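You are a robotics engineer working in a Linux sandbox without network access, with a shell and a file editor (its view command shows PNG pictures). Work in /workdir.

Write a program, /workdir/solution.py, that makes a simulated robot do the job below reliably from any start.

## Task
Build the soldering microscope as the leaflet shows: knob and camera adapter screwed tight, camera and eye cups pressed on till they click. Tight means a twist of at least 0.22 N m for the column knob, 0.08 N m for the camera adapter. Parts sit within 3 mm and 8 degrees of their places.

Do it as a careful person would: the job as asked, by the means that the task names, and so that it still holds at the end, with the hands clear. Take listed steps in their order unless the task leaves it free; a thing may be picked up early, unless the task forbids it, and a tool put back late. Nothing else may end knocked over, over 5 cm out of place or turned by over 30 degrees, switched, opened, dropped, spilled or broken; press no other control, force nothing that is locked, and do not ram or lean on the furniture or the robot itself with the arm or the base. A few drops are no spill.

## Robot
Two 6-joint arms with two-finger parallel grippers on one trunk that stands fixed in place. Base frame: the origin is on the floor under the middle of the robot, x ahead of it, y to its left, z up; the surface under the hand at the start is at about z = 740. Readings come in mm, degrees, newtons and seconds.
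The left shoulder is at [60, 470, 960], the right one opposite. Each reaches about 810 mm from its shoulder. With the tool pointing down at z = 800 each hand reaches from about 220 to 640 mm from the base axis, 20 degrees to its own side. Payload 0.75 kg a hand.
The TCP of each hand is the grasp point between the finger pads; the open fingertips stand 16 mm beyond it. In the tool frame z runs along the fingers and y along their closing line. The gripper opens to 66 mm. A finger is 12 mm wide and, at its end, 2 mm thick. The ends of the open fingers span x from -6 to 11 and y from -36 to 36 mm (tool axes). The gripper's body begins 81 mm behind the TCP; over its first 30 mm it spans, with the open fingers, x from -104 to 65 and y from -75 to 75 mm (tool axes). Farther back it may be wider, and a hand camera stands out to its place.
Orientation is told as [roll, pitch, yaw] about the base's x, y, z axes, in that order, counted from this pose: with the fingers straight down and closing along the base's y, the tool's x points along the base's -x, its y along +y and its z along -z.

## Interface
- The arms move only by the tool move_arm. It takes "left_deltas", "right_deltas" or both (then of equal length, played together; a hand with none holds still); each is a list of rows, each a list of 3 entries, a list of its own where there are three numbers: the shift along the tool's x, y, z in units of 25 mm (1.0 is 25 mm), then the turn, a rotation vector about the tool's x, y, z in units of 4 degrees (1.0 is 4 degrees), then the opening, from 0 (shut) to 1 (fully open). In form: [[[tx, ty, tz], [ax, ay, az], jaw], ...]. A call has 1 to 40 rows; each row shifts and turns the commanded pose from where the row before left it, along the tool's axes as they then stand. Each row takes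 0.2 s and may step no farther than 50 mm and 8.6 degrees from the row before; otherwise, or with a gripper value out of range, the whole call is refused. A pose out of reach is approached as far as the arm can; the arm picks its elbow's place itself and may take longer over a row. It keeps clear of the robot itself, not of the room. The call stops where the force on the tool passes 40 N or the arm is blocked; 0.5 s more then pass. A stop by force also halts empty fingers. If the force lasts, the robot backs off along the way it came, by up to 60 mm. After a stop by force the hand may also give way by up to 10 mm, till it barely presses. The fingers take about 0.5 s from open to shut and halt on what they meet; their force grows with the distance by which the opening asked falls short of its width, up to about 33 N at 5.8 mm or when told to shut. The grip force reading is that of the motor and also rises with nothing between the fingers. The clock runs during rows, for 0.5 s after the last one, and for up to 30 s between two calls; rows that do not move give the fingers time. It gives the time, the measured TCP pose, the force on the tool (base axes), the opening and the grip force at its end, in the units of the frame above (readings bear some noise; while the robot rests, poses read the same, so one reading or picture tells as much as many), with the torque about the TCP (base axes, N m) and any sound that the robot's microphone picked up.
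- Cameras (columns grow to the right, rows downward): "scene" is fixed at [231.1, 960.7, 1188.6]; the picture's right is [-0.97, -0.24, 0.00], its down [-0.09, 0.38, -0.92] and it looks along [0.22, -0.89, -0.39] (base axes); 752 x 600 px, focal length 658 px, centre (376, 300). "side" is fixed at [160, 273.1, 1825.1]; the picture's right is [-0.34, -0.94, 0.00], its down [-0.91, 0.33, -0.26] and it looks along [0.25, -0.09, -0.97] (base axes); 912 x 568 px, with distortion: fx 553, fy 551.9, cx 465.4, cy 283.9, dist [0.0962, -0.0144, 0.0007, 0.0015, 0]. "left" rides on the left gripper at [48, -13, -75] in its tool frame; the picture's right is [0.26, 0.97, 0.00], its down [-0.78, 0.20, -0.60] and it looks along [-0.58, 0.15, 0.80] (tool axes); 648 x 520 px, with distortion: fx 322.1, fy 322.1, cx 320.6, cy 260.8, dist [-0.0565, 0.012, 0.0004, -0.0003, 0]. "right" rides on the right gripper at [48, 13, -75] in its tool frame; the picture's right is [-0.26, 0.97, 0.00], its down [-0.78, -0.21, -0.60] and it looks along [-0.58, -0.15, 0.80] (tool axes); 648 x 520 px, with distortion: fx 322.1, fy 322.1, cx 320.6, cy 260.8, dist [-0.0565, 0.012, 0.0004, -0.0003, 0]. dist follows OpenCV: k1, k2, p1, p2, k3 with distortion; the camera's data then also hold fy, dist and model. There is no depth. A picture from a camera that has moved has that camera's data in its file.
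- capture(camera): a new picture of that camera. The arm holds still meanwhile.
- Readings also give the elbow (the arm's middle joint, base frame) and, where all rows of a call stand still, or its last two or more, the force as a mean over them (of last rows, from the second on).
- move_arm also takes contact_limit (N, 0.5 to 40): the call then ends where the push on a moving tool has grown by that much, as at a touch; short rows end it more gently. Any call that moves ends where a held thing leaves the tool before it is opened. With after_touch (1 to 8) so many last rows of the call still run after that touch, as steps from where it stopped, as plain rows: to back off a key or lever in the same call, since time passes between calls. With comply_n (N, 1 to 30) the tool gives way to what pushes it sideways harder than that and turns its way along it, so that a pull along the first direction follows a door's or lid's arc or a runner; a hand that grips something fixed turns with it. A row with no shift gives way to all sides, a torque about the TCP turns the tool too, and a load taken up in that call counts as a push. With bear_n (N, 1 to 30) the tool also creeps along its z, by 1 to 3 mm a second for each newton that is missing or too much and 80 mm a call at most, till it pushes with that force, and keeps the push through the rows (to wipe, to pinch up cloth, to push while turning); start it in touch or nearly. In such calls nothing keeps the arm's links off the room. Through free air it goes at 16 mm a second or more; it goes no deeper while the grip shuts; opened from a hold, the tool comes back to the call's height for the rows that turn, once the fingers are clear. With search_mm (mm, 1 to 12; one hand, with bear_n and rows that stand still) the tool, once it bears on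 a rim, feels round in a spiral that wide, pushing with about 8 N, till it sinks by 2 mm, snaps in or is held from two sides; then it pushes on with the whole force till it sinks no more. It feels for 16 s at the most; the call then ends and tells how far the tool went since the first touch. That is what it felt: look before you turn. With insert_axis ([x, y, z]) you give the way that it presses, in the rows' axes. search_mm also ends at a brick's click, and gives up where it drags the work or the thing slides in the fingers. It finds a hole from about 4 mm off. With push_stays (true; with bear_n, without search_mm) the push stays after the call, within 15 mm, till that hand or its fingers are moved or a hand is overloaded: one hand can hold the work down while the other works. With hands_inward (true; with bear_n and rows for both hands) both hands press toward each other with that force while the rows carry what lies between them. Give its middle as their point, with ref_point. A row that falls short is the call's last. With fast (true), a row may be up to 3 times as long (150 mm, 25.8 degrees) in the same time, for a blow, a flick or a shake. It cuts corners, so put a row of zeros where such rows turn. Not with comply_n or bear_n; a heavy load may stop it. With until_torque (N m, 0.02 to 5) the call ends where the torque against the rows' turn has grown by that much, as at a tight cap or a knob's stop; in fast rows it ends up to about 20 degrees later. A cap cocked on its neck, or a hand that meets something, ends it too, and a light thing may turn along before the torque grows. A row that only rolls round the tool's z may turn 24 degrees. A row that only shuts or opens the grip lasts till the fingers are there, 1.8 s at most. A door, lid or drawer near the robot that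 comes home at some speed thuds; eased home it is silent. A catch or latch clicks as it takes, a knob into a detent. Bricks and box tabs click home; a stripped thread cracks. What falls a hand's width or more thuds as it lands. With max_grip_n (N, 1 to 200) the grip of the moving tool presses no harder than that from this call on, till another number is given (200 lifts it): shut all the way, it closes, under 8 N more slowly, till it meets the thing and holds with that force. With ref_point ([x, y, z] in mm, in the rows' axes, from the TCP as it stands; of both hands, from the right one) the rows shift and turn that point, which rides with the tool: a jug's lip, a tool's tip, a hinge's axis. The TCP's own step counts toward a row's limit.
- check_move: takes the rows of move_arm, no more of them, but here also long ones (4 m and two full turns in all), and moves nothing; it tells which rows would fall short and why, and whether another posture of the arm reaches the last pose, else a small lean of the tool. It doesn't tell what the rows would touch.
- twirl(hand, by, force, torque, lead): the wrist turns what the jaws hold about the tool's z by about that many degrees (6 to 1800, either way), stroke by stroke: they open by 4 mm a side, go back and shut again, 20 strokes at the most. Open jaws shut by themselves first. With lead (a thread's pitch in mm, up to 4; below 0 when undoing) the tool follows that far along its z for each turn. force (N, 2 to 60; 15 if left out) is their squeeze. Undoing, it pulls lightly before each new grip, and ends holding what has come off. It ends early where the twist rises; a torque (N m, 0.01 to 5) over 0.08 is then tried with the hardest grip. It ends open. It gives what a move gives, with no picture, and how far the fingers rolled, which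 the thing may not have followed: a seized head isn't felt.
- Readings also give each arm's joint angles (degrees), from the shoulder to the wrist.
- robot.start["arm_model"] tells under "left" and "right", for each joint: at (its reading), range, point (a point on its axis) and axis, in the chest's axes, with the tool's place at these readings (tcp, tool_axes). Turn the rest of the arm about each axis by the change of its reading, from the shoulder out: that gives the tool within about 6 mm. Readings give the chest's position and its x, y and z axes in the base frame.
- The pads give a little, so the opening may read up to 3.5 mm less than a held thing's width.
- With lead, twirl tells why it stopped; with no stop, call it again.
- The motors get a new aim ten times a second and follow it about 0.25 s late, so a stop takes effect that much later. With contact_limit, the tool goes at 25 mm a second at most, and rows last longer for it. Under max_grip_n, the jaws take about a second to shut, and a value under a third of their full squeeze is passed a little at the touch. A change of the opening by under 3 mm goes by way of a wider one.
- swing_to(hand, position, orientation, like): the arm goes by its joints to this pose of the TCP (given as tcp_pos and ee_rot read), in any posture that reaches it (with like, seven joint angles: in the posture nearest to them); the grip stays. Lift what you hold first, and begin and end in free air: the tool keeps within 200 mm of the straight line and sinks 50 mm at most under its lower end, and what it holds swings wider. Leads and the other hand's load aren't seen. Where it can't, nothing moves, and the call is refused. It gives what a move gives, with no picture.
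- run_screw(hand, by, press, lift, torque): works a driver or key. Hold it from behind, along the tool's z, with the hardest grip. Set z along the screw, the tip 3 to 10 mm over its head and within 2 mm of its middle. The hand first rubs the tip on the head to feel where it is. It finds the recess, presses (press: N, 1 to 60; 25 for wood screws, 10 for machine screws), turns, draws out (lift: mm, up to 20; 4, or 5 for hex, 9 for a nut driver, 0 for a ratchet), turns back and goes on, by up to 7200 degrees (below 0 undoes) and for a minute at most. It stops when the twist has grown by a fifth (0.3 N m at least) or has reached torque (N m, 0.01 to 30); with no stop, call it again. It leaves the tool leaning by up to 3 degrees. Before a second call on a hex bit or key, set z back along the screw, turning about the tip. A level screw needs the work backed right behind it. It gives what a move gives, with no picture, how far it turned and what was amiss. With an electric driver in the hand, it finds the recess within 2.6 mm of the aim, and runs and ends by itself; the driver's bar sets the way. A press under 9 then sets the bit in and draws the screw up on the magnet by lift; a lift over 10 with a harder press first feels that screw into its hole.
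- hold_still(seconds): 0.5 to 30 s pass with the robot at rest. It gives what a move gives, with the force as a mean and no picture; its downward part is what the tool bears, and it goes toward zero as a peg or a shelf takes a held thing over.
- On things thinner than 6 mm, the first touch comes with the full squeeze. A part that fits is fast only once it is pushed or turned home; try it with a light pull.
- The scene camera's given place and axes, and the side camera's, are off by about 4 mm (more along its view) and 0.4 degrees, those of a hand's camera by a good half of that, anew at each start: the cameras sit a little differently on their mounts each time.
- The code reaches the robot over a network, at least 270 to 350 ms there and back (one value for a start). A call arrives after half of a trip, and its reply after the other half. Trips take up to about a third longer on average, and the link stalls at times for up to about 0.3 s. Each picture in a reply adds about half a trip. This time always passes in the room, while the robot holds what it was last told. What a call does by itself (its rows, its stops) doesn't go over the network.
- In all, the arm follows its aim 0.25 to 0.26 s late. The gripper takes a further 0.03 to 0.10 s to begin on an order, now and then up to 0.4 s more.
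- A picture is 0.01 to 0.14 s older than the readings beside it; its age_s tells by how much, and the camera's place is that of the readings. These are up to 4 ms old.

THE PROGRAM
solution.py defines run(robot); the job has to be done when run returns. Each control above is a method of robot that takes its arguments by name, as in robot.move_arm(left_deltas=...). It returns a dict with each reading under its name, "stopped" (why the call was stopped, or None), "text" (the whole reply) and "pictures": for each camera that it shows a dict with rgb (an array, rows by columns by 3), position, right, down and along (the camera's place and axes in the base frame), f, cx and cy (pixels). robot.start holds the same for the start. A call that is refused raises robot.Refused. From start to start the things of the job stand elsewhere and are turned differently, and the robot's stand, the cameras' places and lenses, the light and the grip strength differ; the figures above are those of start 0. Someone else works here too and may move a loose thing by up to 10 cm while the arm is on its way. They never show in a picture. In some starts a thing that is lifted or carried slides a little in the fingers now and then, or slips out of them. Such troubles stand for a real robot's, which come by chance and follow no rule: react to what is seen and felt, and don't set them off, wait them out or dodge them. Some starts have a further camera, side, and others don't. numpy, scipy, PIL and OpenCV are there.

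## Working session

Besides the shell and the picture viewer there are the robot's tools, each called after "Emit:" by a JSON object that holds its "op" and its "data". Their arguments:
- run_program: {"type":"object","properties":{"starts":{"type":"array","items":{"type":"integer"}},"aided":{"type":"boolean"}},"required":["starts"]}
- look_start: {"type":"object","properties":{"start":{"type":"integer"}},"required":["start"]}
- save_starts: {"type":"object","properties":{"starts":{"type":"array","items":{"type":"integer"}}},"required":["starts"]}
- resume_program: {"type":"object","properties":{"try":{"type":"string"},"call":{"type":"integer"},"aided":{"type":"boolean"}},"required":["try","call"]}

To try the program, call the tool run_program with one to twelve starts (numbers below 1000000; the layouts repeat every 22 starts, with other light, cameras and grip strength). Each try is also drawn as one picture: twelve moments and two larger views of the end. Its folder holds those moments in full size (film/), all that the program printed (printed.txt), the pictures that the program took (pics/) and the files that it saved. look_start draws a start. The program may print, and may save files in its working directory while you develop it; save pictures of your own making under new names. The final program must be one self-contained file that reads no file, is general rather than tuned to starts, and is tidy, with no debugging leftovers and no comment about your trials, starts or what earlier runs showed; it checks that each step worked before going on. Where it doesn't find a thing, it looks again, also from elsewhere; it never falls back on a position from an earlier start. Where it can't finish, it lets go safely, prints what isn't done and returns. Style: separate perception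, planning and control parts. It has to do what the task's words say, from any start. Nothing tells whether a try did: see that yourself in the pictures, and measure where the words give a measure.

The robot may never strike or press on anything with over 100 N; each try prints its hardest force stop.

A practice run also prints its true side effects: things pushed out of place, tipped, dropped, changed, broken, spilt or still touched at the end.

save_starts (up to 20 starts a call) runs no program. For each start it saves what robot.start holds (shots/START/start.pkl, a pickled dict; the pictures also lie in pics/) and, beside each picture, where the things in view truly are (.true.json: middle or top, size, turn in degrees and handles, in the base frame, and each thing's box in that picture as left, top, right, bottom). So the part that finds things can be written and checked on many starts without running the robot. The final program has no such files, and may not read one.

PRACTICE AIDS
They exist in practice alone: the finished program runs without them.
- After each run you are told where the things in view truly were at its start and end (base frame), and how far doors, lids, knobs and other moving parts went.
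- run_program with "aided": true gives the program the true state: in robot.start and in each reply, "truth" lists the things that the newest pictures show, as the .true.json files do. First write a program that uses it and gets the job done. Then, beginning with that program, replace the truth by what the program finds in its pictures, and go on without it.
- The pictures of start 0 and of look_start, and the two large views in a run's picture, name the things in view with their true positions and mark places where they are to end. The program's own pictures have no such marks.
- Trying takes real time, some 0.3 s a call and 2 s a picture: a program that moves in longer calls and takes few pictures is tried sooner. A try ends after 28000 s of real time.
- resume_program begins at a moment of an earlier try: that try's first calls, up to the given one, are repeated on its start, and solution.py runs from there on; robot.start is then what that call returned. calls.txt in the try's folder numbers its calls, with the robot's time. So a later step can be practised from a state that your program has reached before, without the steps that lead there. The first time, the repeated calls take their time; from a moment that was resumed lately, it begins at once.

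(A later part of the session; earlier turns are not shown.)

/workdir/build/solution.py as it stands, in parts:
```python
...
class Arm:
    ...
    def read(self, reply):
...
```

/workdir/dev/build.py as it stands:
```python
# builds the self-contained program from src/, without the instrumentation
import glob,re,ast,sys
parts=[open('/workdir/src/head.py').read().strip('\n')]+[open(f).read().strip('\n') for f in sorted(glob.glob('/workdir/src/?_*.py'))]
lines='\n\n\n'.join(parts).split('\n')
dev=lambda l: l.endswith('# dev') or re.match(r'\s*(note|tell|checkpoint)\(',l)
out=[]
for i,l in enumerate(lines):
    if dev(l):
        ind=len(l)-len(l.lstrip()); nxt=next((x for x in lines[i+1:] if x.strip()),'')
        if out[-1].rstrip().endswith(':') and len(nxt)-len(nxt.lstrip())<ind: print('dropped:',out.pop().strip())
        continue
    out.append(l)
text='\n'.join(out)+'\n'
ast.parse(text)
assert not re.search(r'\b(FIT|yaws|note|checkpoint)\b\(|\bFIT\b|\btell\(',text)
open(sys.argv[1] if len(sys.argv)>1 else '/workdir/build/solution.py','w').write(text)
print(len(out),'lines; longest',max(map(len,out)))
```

```bash
cd /workdir && cat src/j_fitting.py
```

```text
# ======================================================================================
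# Control: fitting a part to its mate
# ======================================================================================


class Mating:
    """A part on its way to its seat, turned by a `likeness`; its places are those of its mouth, in a frame at the mate's entrance."""

    def __init__(self, world, step, likeness):
        self.world, self.step, self.thing = world, step, step.thing
        self.mouth = inverse(likeness) @ pose(step.mouth)
        self.dip, self.guided = (7.5, 3.0) if step.travel > 40 else (min(5.0, step.travel + 1), min(1.8, 0.55 * step.travel))

    @property
    def gate(self):
        return self.step.goal(self.world) @ pose(self.step.mouth + self.step.travel * UP)

    @property
    def axis(self):
        return self.gate[:3, 2]

    @property
    def state(self):
        return inverse(self.gate) @ self.thing.pose @ self.mouth

    @property
    def aside(self):
        return norm(self.state[:2, 3])

    @property
    def depth(self):
        return -self.state[2, 3]

    @property
    def height(self):
        """How far the part is from its seat."""
        return self.step.travel - self.depth

    @property
    def is_home(self):
        """Whether the part sits in its place; one that swings on its seat is set straight later."""
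        turn = vec_of(self.state[:3, :3]) * [1, 1, self.step.kind not in SWINGING]
        return abs(self.height) < np.clip(0.4 * self.step.travel, 1.8, 2.6) and self.aside < 3 and norm(turn) < 6

    def has_entered(self, margin=0.0):
        """Whether the mate guides the part, or else the part is so well over it that it may be let go."""
        if self.step.drop > self.step.travel:
            return (self.aside < 0.6 + margin and self.depth > -3.5 - 5 * margin) or (self.aside < 1.6 and self.depth > 0.6)
        return self.aside < 2.5 + 0.3 * self.depth and self.depth > self.guided + margin

    def place(self, height, aside=(0, 0), turn=None):
        """The part's pose with its mouth at some height over the entrance."""
        return self.gate @ pose((*aside, height), turn) @ inverse(self.mouth)


class Strokes:
    """Turns a part on its thread by arcs about the thread's axis, with a new grip for each."""

    def __init__(self, arm, mating, opening, depth):
        self.arm, self.mating, self.opening, self.depth = arm, mating, opening, depth
        self.grip, self.turned = inverse(arm.hold.place), 0.0
        self.first, self.last = 0, 0

    def tool(self, turn):
        sunk = min(self.depth + self.turned / 360 * self.mating.step.pitch + 0.4, self.mating.step.travel)
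        return self.mating.place(-sunk, turn=rot_z(turn)) @ self.grip

    @property
    def at(self):
        return yaw_of(inverse(self.mating.gate) @ self.arm.tool @ inverse(self.grip) @ self.mating.mouth)

    def limit(self, space, way, most):
        """How far the hand can go round one way, in reach and with room."""
        turn, before = 0, self.arm.q
        while abs(turn) < most:
            tool = self.tool(turn + way)
            q, low = space.reach(tool), shifted(tool, -self.mating.step.travel * self.mating.axis)
            if q is None or np.abs(q - before).max() > 26 or awkwardness(q) > 2.8 or room_of(space.field, low[None], self.opening)[0] < LEAST_ROOM:
                break
            turn, before = turn + way, q
        return turn

    def find_range(self, space):
        self.last = self.limit(space, -5, 90)
        self.first = self.limit(space, 5, 115 + self.last)
        return self.first - self.last

    def sweep(self, share):
        """The room that the arm takes on a share of its range."""
        tools = [self.tool(turn) for turn in np.linspace(self.first * share, self.last * share, 6)]
        return [arm_solid(self.arm.hand, self.arm.calibration.rough_joints(tool), tool, self.opening) for tool in tools]

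    def arc(self, end, pace):
        """Postures on the way to a turn, at most `pace` degrees apart, and closer where the wrist swings fast."""
        turns = np.linspace(self.at, end, 25)
        postures = self.arm.calibration.rough_joints(np.array([self.tool(turn) for turn in turns]))
        length = np.r_[0, np.cumsum(np.fmax(np.abs(np.diff(turns)) / pace, np.abs(np.diff(postures, axis=0)).max(1) / 13) + 1e-9)]
        return self.arm.postures_along([self.tool(turn) for turn in np.interp(eased(length[-1]) * length[-1], length, turns)])

    def turn(self, press=0.0, pace=6.0, **options):
        """Grips the part and turns it on."""
        arm, start = self.arm, self.at
        arm.jaw = 0.0
        arm.push(self.arc(self.last, pace), -press * self.mating.axis, wait=1, **options)
        self.turned += start - self.at

    def go_back(self):
        arm, goal = self.arm, self.tool(self.first)
        arm.jaw = self.opening / FULL_OPENING
        arm.follow(self.arc(self.first, 7.0), wait=1)
        for _ in range(2):
            if norm(twist_between(goal, arm.tool)[:3]) > 3.5:
                note("  back", twist_between(goal, arm.tool)[:3], arm.stopped or "")
                arm.learn(goal, 0.5)
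                RunUp(arm, goal, self.mating.axis).to(goal)


class Fitting(Mating):
    """One hand brings the part that it holds home, while the other watches or holds the work."""

    def __init__(self, handler, arm, step, likeness):
        super().__init__(handler.world, step, likeness)
        self.handler, self.shop, self.arm = handler, handler.shop, arm
        self.helper, self.run_up, self.name, self.is_resumed = None, None, step.kind.name, step.thing.is_caught
        arm.sounds.clear()

    def tool(self, height, aside=(0, 0)):
        return self.place(height, aside) @ inverse(self.arm.hold.place)

    @property
    def pauses(self):
        """A part that clamps others is at first left half a turn short of tight, so that they can be set straight."""
        return bool(self.step.clamps) and not self.is_resumed

    @property
    def has_clicked(self):
        return self.arm.sounds[-1:] in (["snap"], ["click"])

    def look(self, shaken=False):
        return self.handler.look(self.arm, self.helper, shaken)

    def hover(self):
        """Brings the part's mouth close over its mate, and the other hand's camera beside it."""
        self.shop.go(self.arm, [self.tool(height) for height in (30, 45)])
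        self.look()
        tell(self, "above", FIT)
        self.helper = self.shop.watch(self.arm, self.gate[:3, 3] + 8 * self.axis)
        self.run_up = RunUp(self.arm, self.tool(0), self.axis)
        for height, gain in ((15, 0.9), (4, 0.7)):
            self.run_up.to(self.tool(height))
            self.arm.learn(self.tool(height), gain)
            if not self.look():
                raise Setback(f"the {self.name} has shifted in the fingers")
            tell(self, "hover", FIT)

    def enter(self):
        """Dips the part's mouth at its mate till it goes in."""
        step, random = self.step, np.random.default_rng(0)
        for attempt in range(14):
            aside = random.normal(size=2) * 0.06 * attempt * (step.drop < step.travel)
            self.run_up.to(self.tool(-self.dip, aside))
            tell(self, "try", aside)
            if self.has_entered(0.4) or attempt % 3 == 1:
                self.look(shaken=True)
                tell(self, "look", FIT)
                if self.has_entered((attempt / 11) ** 2 * (step.drop > step.travel)):
                    return
            self.arm.learn(self.tool(0, aside), 0.6, self.axis)
        raise Setback(f"the {self.name} does not go in")

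    def slide_home(self):
        """Lowers the part along its mate in short moves, backing off where it sticks; tells whether it stayed on it."""
        arm, step, sticks = self.arm, self.step, 0
        while self.height > 4 and sticks < 3:
            depth = min(self.depth + 20, step.travel - 1)
            arm.press(self.tool(-depth), step=6.0)
            tell(self, "slid")
            if self.depth < depth - 5 or self.aside > 4:
                sticks += 1
                arm.press(self.tool(2 - self.depth, self.state[:2, 3] / 2))
                self.look(shaken=True)
                tell(self, "stuck", FIT)
                if self.depth < 6 or self.aside > 8:
                    return False
            elif depth == step.travel - 1:
                break
        for again in range(2 * (sticks < 3)):
            if self.height > step.drop + 0.3 or (self.is_resumed and not again):
                arm.press(self.tool(-step.travel - 1.5), -3 * self.axis)
                tell(self, "pressed")
        return True

    def insert(self):
        """Brings the part into its mate and home; one over which the fingers get no lower is left to drop."""
        for _ in range(3):
            self.enter()
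            if self.depth < -3 or self.slide_home():
                return True
            self.arm.glide(shifted(self.arm.tool, max(self.depth + 8, 0) * self.axis), 6.0)
        raise Setback(f"the {self.name} sticks")

    def touch(self):
        """Centres the part over a mate that may hold it from the first touch on, and sets it on lightly."""
        for _ in range(4):
            self.run_up.to(self.tool(4))
            tell(self, "hop")
            miss = self.aside
            self.arm.learn(self.tool(4), 0.6)
            if miss < 0.6:
                break
        self.look()
        tell(self, "look", FIT)
        self.run_up.to(self.tool(-1.5))
        tell(self, "touch")
        self.look(shaken=True)
        tell(self, "look", FIT, yaws())

    def snap(self):
        """Presses the part on, harder each time, till it clicks; tells whether it did, or is fully on all the same."""
        arm, self.thing.is_caught = self.arm, True
        for force in (0, 4, 7, 10, 13):
            if self.has_clicked:
                return True
            arm.press(self.tool(-self.step.travel), -force * self.axis)
            tell(self, "press", force)
            if not self.has_clicked:
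                self.look(shaken=True)
                tell(self, "look", FIT, yaws())
            if self.aside > 4:
                self.thing.is_caught = False
                raise Setback(f"the {self.name} has slid off its seat")
        return self.has_clicked or self.height < 1.5

    def make_room(self, strokes):
        """Finds the range for the strokes, and returns the force with which they have to press.

        A bearer that would turn along is held by the other hand or else pressed on its seat.
        """
        arm, bearer = self.arm, self.step.bearer(self.world)
        if bearer.seated:
            strokes.find_range(self.shop.space(arm, alone=True))
            if self.handler.steady(arm.partner, bearer, map(strokes.sweep, (1.0, 0.7, 0.4, 0.0))):
                if strokes.find_range(self.shop.space(arm)) >= 25:
                    return 0.0
                self.handler.let_go(arm.partner)
        self.shop.park(arm.partner)
        if strokes.find_range(self.shop.space(arm)) < 20:
            raise Setback(f"there is no room to turn the {self.name}")
        return 14.0 * bearer.seated

    def screw(self):
        """Turns the part down its thread, till its twist stops stroke after stroke or it is time to pause; tells whether it got there."""
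        arm, step, self.helper, self.thing.is_caught = self.arm, self.step, None, True
        strokes, stops = Strokes(arm, self, self.handler.moves[arm.hand].opening, max(self.depth, 0) * self.is_resumed), []
        press = self.make_room(strokes)
        most = 360 * step.travel / step.pitch + (strokes.last - strokes.first - 180 if self.pauses else 1080)
        note("range", strokes.first, strokes.last, press, self.depth)
        if not self.is_resumed:
            strokes.turn(max(press, 2.0))
        tell(self, "turn")
        while sum(stops[-6:]) < 4 and strokes.turned < most:
            strokes.go_back()
            strokes.turn(press, 3.0 if any(stops[-1:]) else 6.0, until_torque=step.twist + 0.08)
            tell(self, "turn", strokes.turned, arm.opening, arm.torque * 100, yaws(arm))
            if self.handler.is_empty(arm):
                return False
            stops.append("torque" in (arm.stopped or ""))
        return self.pauses or sum(stops[-6:]) == 4

    def unscrew(self):
        """Undoes the part by about a third of a turn, and lets go."""
        strokes = Strokes(self.arm, self, self.handler.moves[self.arm.hand].opening, self.step.travel)
        self.make_room(strokes)
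        strokes.first, strokes.last = strokes.last, strokes.first
        for _ in range(math.ceil(110 / (strokes.last - strokes.first))):
            strokes.go_back()
            strokes.turn()
            tell(self, "undo", strokes.turned)
        self.handler.let_go(self.arm)
        self.thing.pose = self.place(-self.step.travel)

    def seek(self, views):
        """Finds where about its mate some views show the part; tells whether they do."""
        step, tilts = self.step, [np.eye(3)] + [rot_vec(rot_z(turn) @ (10, 0, 0)) for turn in (0, 90, 180, 270)]
        places = [self.place(height, turn=tilt) for height in np.linspace(-step.travel, 0, 3) for tilt in tilts]
        if not step.kind.is_round:
            turns = [7, 15, 26, *range(40, 41 if step.kind in SWINGING else int(step.kind.period / 2) + 1, 20)]
            places += [self.place(-step.travel, turn=rot_z(side * turn)) for side in (1, -1) for turn in turns]
        return best_place(self.thing, places, spread(2.5, 4.0), views, self.world) > 0.5

    def confirm(self, is_fast):
        """Looks at the part that was let go, if need be from elsewhere too, and makes sure that it sits in its place.

        A part that was felt or heard to lock counts as fitted, unless it is seen to stand high.
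        """
        arm, step, thing, views = self.arm, self.step, self.thing, []
        for turn in (None, 40, -40):
            thing.pose = self.place(-step.travel)
            thing.allow(spread(1.5, 2.0))
            if turn is not None:
                sight = rot_z(turn) @ unit((thing.middle - shoulder(arm.hand)) * [1, 1, 0]) - 0.6 * UP
                self.shop.face(arm, thing.middle, np.add((130, 180, 250), thing.kind.radius), sight)
            fit = self.shop.look(arm, [thing], None if views else self.helper, views, shaken=True)
            views = fit.views
            tell(self, "left", FIT, yaws())
            if (has_turned(thing, fit) or fit.support(thing) > 0.6) and self.is_home:
                return
        is_seen = self.seek(views)
        tell(self, "found", is_seen)
        if step.locks and is_fast and not (is_seen and self.height > 3):
            thing.pose = self.place(-step.travel)
        elif not is_seen:
            raise self.handler.lose(thing, "is not in its place")
        elif not self.is_home:
            is_askew = not step.kind.is_round and abs(yaw_of(self.state)) > 20
            slides_on = self.depth > self.guided and (step.travel > 40 or (step.travel > 7 and not (self.is_resumed or is_askew)))
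            thing.is_caught = self.aside < 3 and (self.depth > -1 if step.locks else slides_on)
            raise Setback(f"the {self.name} does not sit right")

    def bring_home(self):
        """Puts the part on its mate, unless it is there, and makes it fast; tells whether that seems done."""
        if not self.is_resumed:
            self.hover()
        if not self.step.locks:
            return self.slide_home() if self.is_resumed else self.insert()
        if not self.is_resumed:
            self.touch()
        return self.snap() if self.step.clicks else self.screw()

    def run(self):
        try:
            is_fast = self.bring_home()
        except Slip:
            if self.aside > 10 or self.depth < -8:
                raise
            is_fast = self.has_clicked
        for arm in (self.arm, self.arm.partner):
            if arm.jaw == 0 or arm.hold is not None:
                self.handler.let_go(arm)
        self.finish(is_fast and not (self.step.clicks and self.arm.sounds[-1:] == ["pop"]))

    def finish(self, is_fast):
        """Checks the part that was let go, and counts it as seated if all is well."""
        self.step.is_disturbed = False
        self.confirm(is_fast)
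        self.thing.is_caught = self.step.locks
        if self.step.locks and not is_fast:
            raise Setback(f"the {self.name} is not fast")
        if not self.pauses:
            self.thing.seat_on(self.step.bearer(self.world), self.place(-self.step.travel))
```

```bash
cd /workdir && grep -n -A8 "def unseat\|def seat_on" src/*.py && grep -n -A32 "def review" src/h_scene.py && grep -n "CLAMPED_TURN\|SCREWING_DRAG" src/*.py
```

```text
src/b_models.py:264:    def seat_on(self, bearer, goal):
src/b_models.py-265-        self.bearer, self.seat = bearer, inverse(bearer.pose) @ goal @ pose(self.kind.mouth)
src/b_models.py-266-        bearer.riders.append(self)
src/b_models.py-267-
src/b_models.py:268:    def unseat(self):
src/b_models.py-269-        self.bearer.riders.remove(self)
src/b_models.py-270-        self.bearer = None
src/b_models.py-271-
src/b_models.py-272-    def settle(self):
src/b_models.py-273-        """Brings a seated thing's pose back within the play of its seat, on which it is free to turn."""
src/b_models.py-274-        seat = self.bearer.pose @ self.seat
src/b_models.py-275-        state = inverse(seat) @ self.pose @ pose(self.kind.mouth)
src/b_models.py-276-        tilt = swing(UP, state[:3, 2])
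184:    def review(self):
185-        """Looks at the assembly with both hands."""
186-        arms = [arm for arm in self.arms.values() if self.face_assembly(arm)]
187-        if not arms:
188-            raise Setback("no hand gets a view of the microscope")
189-        return self.interpret([self.shot(arm) for arm in arms], self.world.seated(), shaken=True)
190-
191-    def planner(self, thing, further=()):
192-        return Planner(self.world, {hand: arm.calibration for hand, arm in self.arms.items()}, thing, further=further)
193-
194-    def search(self, point, attempt):
195-        """Looks for the parts that have gone astray, round a point or else all over the table; each attempt from other sides."""
196-        world, turn = self.world, 50.0 * attempt + 70 * (point is None)
197-        for arm in self.arms.values():
198-            arm.jaw = 1.0
199-        if point is None:
200-            views = self.survey(turn)
201-        else:
202-            arm = self.take_arm(nearest_hand(point))
203-            spots = [(np.r_[point[:2], TABLE_Z + 20] + rot_z(turn + angle) @ (55, 0, 0), 270) for angle in (0, 90, 180, 270)]
204-            views = [self.interpret([shot]).views[0] for shot in self.sweep(arm, spots, turn)]
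205-        if views:
206-            for thing in world.loose():
207-                world.loosen(thing)
208-                nearest = sorted(views, key=lambda view: norm(view.eye - thing.middle))[:4]
209-                where, fit = thing.pose, Fit(nearest, [thing], world).run(rough=False)
210-                if fit.support(thing) < 0.6:
211-                    thing.pose = None if fit.misses(thing) else where
212-            Finder(views, world).find([t for t in world.parts if t.pose is None], max(0.66 - 0.04 * attempt, 0.5))
src/f_grasps.py:6:SCREWING_DRAG = {RING_LIGHT: 0.6, FOCUS_ARM: 0.55}  # Degrees by which the later screwing turns these parts back.
src/f_grasps.py:7:CLAMPED_TURN = -0.25  # The focus arm's best turn under the tight knob, with the adapter still to come.
src/f_grasps.py:58:        return Step(kind, on_column(z) @ pose(rotation=rot_z(SCREWING_DRAG[kind])) @ pose(-kind.mouth), travel)
src/k_job.py:61:        error = -math.degrees((inverse(self.world.stand.pose) @ holder.thing.pose)[1, 3] / COLUMN_X) - CLAMPED_TURN
```

```bash
cd /workdir && cat src/i_handling.py
```

```text
# ======================================================================================
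# Control: taking hold of parts and putting them down
# ======================================================================================


class Handler:
    """Picks, carries and pushes parts; it knows each hand's latest move, and where a part went astray."""

    def __init__(self, shop):
        self.shop, self.world = shop, shop.world
        self.moves, self.astray = {}, None

    def lose(self, thing, why):
        self.astray, thing.pose, thing.is_caught = thing.middle, None, False
        return Setback(f"the {thing.kind.name} {why}")

    def is_empty(self, arm):
        return arm.opening < self.moves[arm.hand].width - 6

    def inspect(self, arm, thing, earlier=()):
        """Looks at a loose part and at those round it, and notes which are no longer there."""
        others = [t for t in self.world.loose() if t is not thing]
        others = sorted(others, key=lambda t: norm(t.middle - thing.middle))[:0 if earlier else 3]
        for loose in (thing, *others):
            self.world.loosen(loose, 2.0 if loose is thing else 0.7)
        fit = self.shop.look(arm, [thing, *others], earlier=earlier)
        note("inspect", thing, fit, *[f"{t.kind.name} {fit.tally([t])}" for t in others])
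        for loose in others if not earlier and has_turned(thing, fit) else (thing, *others):
            if fit.misses(loose, fit.views[:1], 0.5 if loose is thing else 0.25) or (earlier and fit.tally([loose])[0] < 40):
                raise self.lose(loose, "is not where it was")
        return fit.views[0]

    def close_on(self, arm, move, look):
        """Brings the fingers round a part, with a look on the way, and shuts them; returns its pose in the tool frame."""
        thing, self.moves[arm.hand], arm.jaw = move.thing, move, move.opening / FULL_OPENING

        def tool(back):
            return shifted(thing.pose @ move.grip @ pose(-back * UP), -1.5 * (thing.kind is WASHER) * UP)

        self.shop.go(arm, [tool(back) for back in (45, 60, 80)])
        if norm(arm.tool[:3, 3] - tool(0)[:3, 3]) > 54:
            arm.glide(tool(45), 10.0)
        run_up = RunUp(arm, tool(0), -tool(0)[:3, 2], 30.0)
        run_up.to(tool(29))
        arm.learn(tool(29), 0.9)
        look()
        for _ in range(3):
            run_up.to(tool(0))
            miss = twist_between(tool(0), arm.tool)[:3]
            note("in", miss, arm.stopped or "")
            if not 1.6 < norm(miss) < 7 or arm.stopped:
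                break
            arm.learn(tool(0), 0.7)
        if norm(miss) > 3.5:
            raise Setback(f"the fingers do not get round the {thing.kind.name}")
        place = inverse(arm.tool) @ thing.pose
        arm.set_jaw(0, 5)
        note("shut", move.width, arm.opening)
        if not -4.5 < arm.opening - move.width < 2.5:
            raise Setback(f"the fingers have not closed on the {thing.kind.name}")
        return shifted(place, [0, -apply(place, move.grip[:3, 3])[1], 0])

    def pick(self, move):
        """Takes a part up; returns the arm, or None if the part lies otherwise than was thought."""
        thing, planned, tool = move.thing, move.thing.pose, move.thing.pose @ move.grip
        arm = self.shop.take_arm(move.hand)
        arm.jaw = move.opening / FULL_OPENING
        sight, side = (tool @ arm.calibration.mount)[:3, 2], tool[:3, 1]
        slant = sight * [0.7, 0.7, 1] + side * math.copysign(0.6, side @ (thing.middle - shoulder(arm.hand))) - 0.2 * UP
        near = arm.calibration.joints(tool @ pose(-30 * UP))
        self.shop.face(arm, thing.middle, np.add((150, 200, 280), thing.kind.radius), slant, near)
        far = self.inspect(arm, thing)
        if thing.kind.difference(planned, thing.pose) > 6:
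            return None
        arm.hold = Hold(thing, self.close_on(arm, move, lambda: self.inspect(arm, thing, [far])), move.contact)
        arm.glide(shifted(arm.tool, move.lift))
        self.look(arm)
        note("held", thing, FIT, twist_between(arm.hold.rest, arm.hold.place))
        return arm

    def look(self, arm, helper=None, shaken=False):
        """Looks at a held part and makes sure that it is still there; tells whether it shows where it is thought to be."""
        fit = self.shop.look(arm, (), helper, shaken=shaken)
        if self.is_empty(arm):
            raise Slip(f"the {arm.held.kind.name} has slipped from the fingers")
        return not fit.misses(arm.held)

    def let_go(self, arm):
        arm.relax()
        arm.hold = None
        arm.set_jaw(self.moves[arm.hand].opening if arm.hand in self.moves else arm.opening, 4)
        arm.glide(arm.tool @ pose(-38 * UP), 10.0)

    def set_down(self, arm, goal):
        thing = arm.held

        def tool(rise):
            return shifted(goal, rise * UP) @ inverse(arm.hold.place)

        self.shop.go(arm, [tool(rise) for rise in (30, 50, 80)])
        self.look(arm)
        arm.glide(tool(-1.0), 7.0)
        for _ in range(2):
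            if thing.pose[2, 3] > goal[2, 3] + 1.5:
                arm.glide(tool(-2.0), 3.0)
        note("down", twist_between(tool(0), arm.tool), arm.force)
        self.let_go(arm)
        thing.pose = shifted(goal, (thing.pose - goal)[:3, 3] * [1, 1, 0])
        self.inspect(arm, thing)

    def steady(self, arm, thing, choices):
        """A hand takes hold of a seated part, clear of the first set of solids that allows it; tells whether it could."""
        move = next(filter(None, (self.shop.planner(thing, solids).in_place([arm.hand]) for solids in choices)), None)
        if move is not None:
            note("steady", move.width, (thing.pose @ move.grip)[:3, 2], move.grip[:3, 3])
            self.close_on(arm, move, lambda: self.shop.look(arm, [thing]))
        return move is not None

    def straighten(self, step):
        """Turns a seated part that has swung aside back to its place, with the tips of shut fingers."""
        thing, move = step.thing, self.shop.planner(step.thing).poke(step.swing(self.world))
        if move is None:
            raise Setback(f"the {thing.kind.name} cannot be set straight")
        arm = self.shop.take_arm(move.hand)
        self.moves[arm.hand], arm.jaw = move, 0.0

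        def tool(back):
            straight = turned_about(thing.pose, apply(thing.pose, step.mouth), rot_z(step.swing(self.world)))
            return shifted(straight @ move.grip, back * move.lift)

        def swung():
            return (thing.pose @ move.grip - tool(0))[:3, 3] @ move.lift

        self.shop.go(arm, [tool(swung() + back) for back in (22, 35)])
        helper = arm.partner if self.shop.face_assembly(arm.partner) else None
        run_up, aim = RunUp(arm, tool(0), move.lift), 0.0
        run_up.to(tool(swung() + 7))
        arm.learn(tool(swung() + 7), 0.8)
        for attempt in range(4):
            self.shop.look(arm, [thing], helper, shaken=True)
            note("poke", thing, FIT, step.swing(self.world), swung(), twist_between(tool(0), arm.tool)[:3], arm.force, yaws())
            if swung() < 0.5:
                break
            aim = max(aim - 0.7 * swung() * (attempt > 0), -4.0)
            run_up.to(tool(aim))
        arm.glide(tool(swung() + 25), 8.0)
```

```bash
cd /workdir && sed -n 225,300p src/b_models.py && grep -n -A4 "def loose\b\|def loose(\|def seated" src/*.py && python3 dev/build.py && cp build/solution.py solution.py && cp solution.py /tmp/solution_034.py && rm -rf /tmp/src_run034 && cp -r src /tmp/src_run034 && python3 -m pyflakes solution.py 2>&1 | head; python3 -c "import ast;ast.parse(open('solution.py').read());print('ok')"; grep -n "note(\|tell(\|checkpoint(\|open(\|truth" solution.py | head
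```

```text
    def __init__(self, kind, where=None, cov=None):
        self.kind, self.pose, self.cov = kind, where, cov
        self.bearer, self.seat, self.riders = None, None, []
        self.shunned, self.is_caught = [], False

    @property
    def seated(self):
        return self.bearer is not None

    @property
    def stack(self):
        """The thing and all that bears it."""
        return [self] + (self.bearer.stack if self.seated else [])

    @property
    def solid(self):
        return self.kind.solid.placed(self.pose)

    @property
    def middle(self):
        return apply(self.pose, self.kind.middle)

    def move_to(self, where):
        for rider in self.riders:
            rider.move_to(where @ inverse(self.pose) @ rider.pose)
        self.pose = where

    def nudge(self, twist):
        self.move_to(shifted(turned_about(self.pose, self.middle, rot_vec(twist[3:])), twist[:3]))

    def allow(self, cov):
        """Lets the pose be fitted, with the covariance of a twist about the mouth."""
        self.cov = moved_cov(cov, self.pose @ pose(self.kind.mouth), self.middle)

    def swung(self, turn):
        """The thing's pose after a turn about its mouth."""
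        return self.pose @ turned_about(pose(), self.kind.mouth, rot_z(turn))

    def seat_on(self, bearer, goal):
        self.bearer, self.seat = bearer, inverse(bearer.pose) @ goal @ pose(self.kind.mouth)
        bearer.riders.append(self)

    def unseat(self):
        self.bearer.riders.remove(self)
        self.bearer = None

    def settle(self):
        """Brings a seated thing's pose back within the play of its seat, on which it is free to turn."""
        seat = self.bearer.pose @ self.seat
        state = inverse(seat) @ self.pose @ pose(self.kind.mouth)
        tilt = swing(UP, state[:3, 2])
        shift = np.r_[limited(state[:2, 3], 0.9), limited(state[2:3, 3], 1.2)]
        self.pose = seat @ pose(shift, rot_vec(limited(vec_of(tilt), 2.5)) @ tilt.T @ state[:3, :3]) @ pose(-self.kind.mouth)


def is_level(thing, mat):
    """Whether a thing stands upright or upside down, all of it on one level."""
    x, y, _ = apply(inverse(mat) @ thing.pose, thing.kind.skin).T
    return abs(thing.pose[2, 2]) > 0.999 and np.ptp(ground_height(x, y)) == 0


class World:
    """What is known about the table and the things on it."""

    def __init__(self):
        self.mat, self.stand, self.leaflet = Thing(MAT), Thing(STAND), Thing(LEAFLET)
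        self.parts = [Thing(kind) for kind in KIT]
        self.clutter, self.fixtures = [], None

    def things(self):
        return [t for t in [self.mat, self.stand, self.leaflet] + self.parts if t.pose is not None]

    def seated(self):
        return [t for t in self.parts if t.seated]

src/b_models.py:232:    def seated(self):
src/b_models.py-233-        return self.bearer is not None
src/b_models.py-234-
src/b_models.py-235-    @property
src/b_models.py-236-    def stack(self):
--
src/b_models.py:298:    def seated(self):
src/b_models.py-299-        return [t for t in self.parts if t.seated]
src/b_models.py-300-
src/b_models.py:301:    def loose(self):
src/b_models.py-302-        return [t for t in self.parts if t.pose is not None and not t.seated and not t.is_caught]
src/b_models.py-303-
src/b_models.py-304-    def solids(self, without=()):
src/b_models.py-305-        return [TABLE, TRUNK] + [t.solid for t in self.things() if t not in without]
dropped: if best > least_support:
3265 lines; longest 147
python3.13: No module named pyflakes
ok
```

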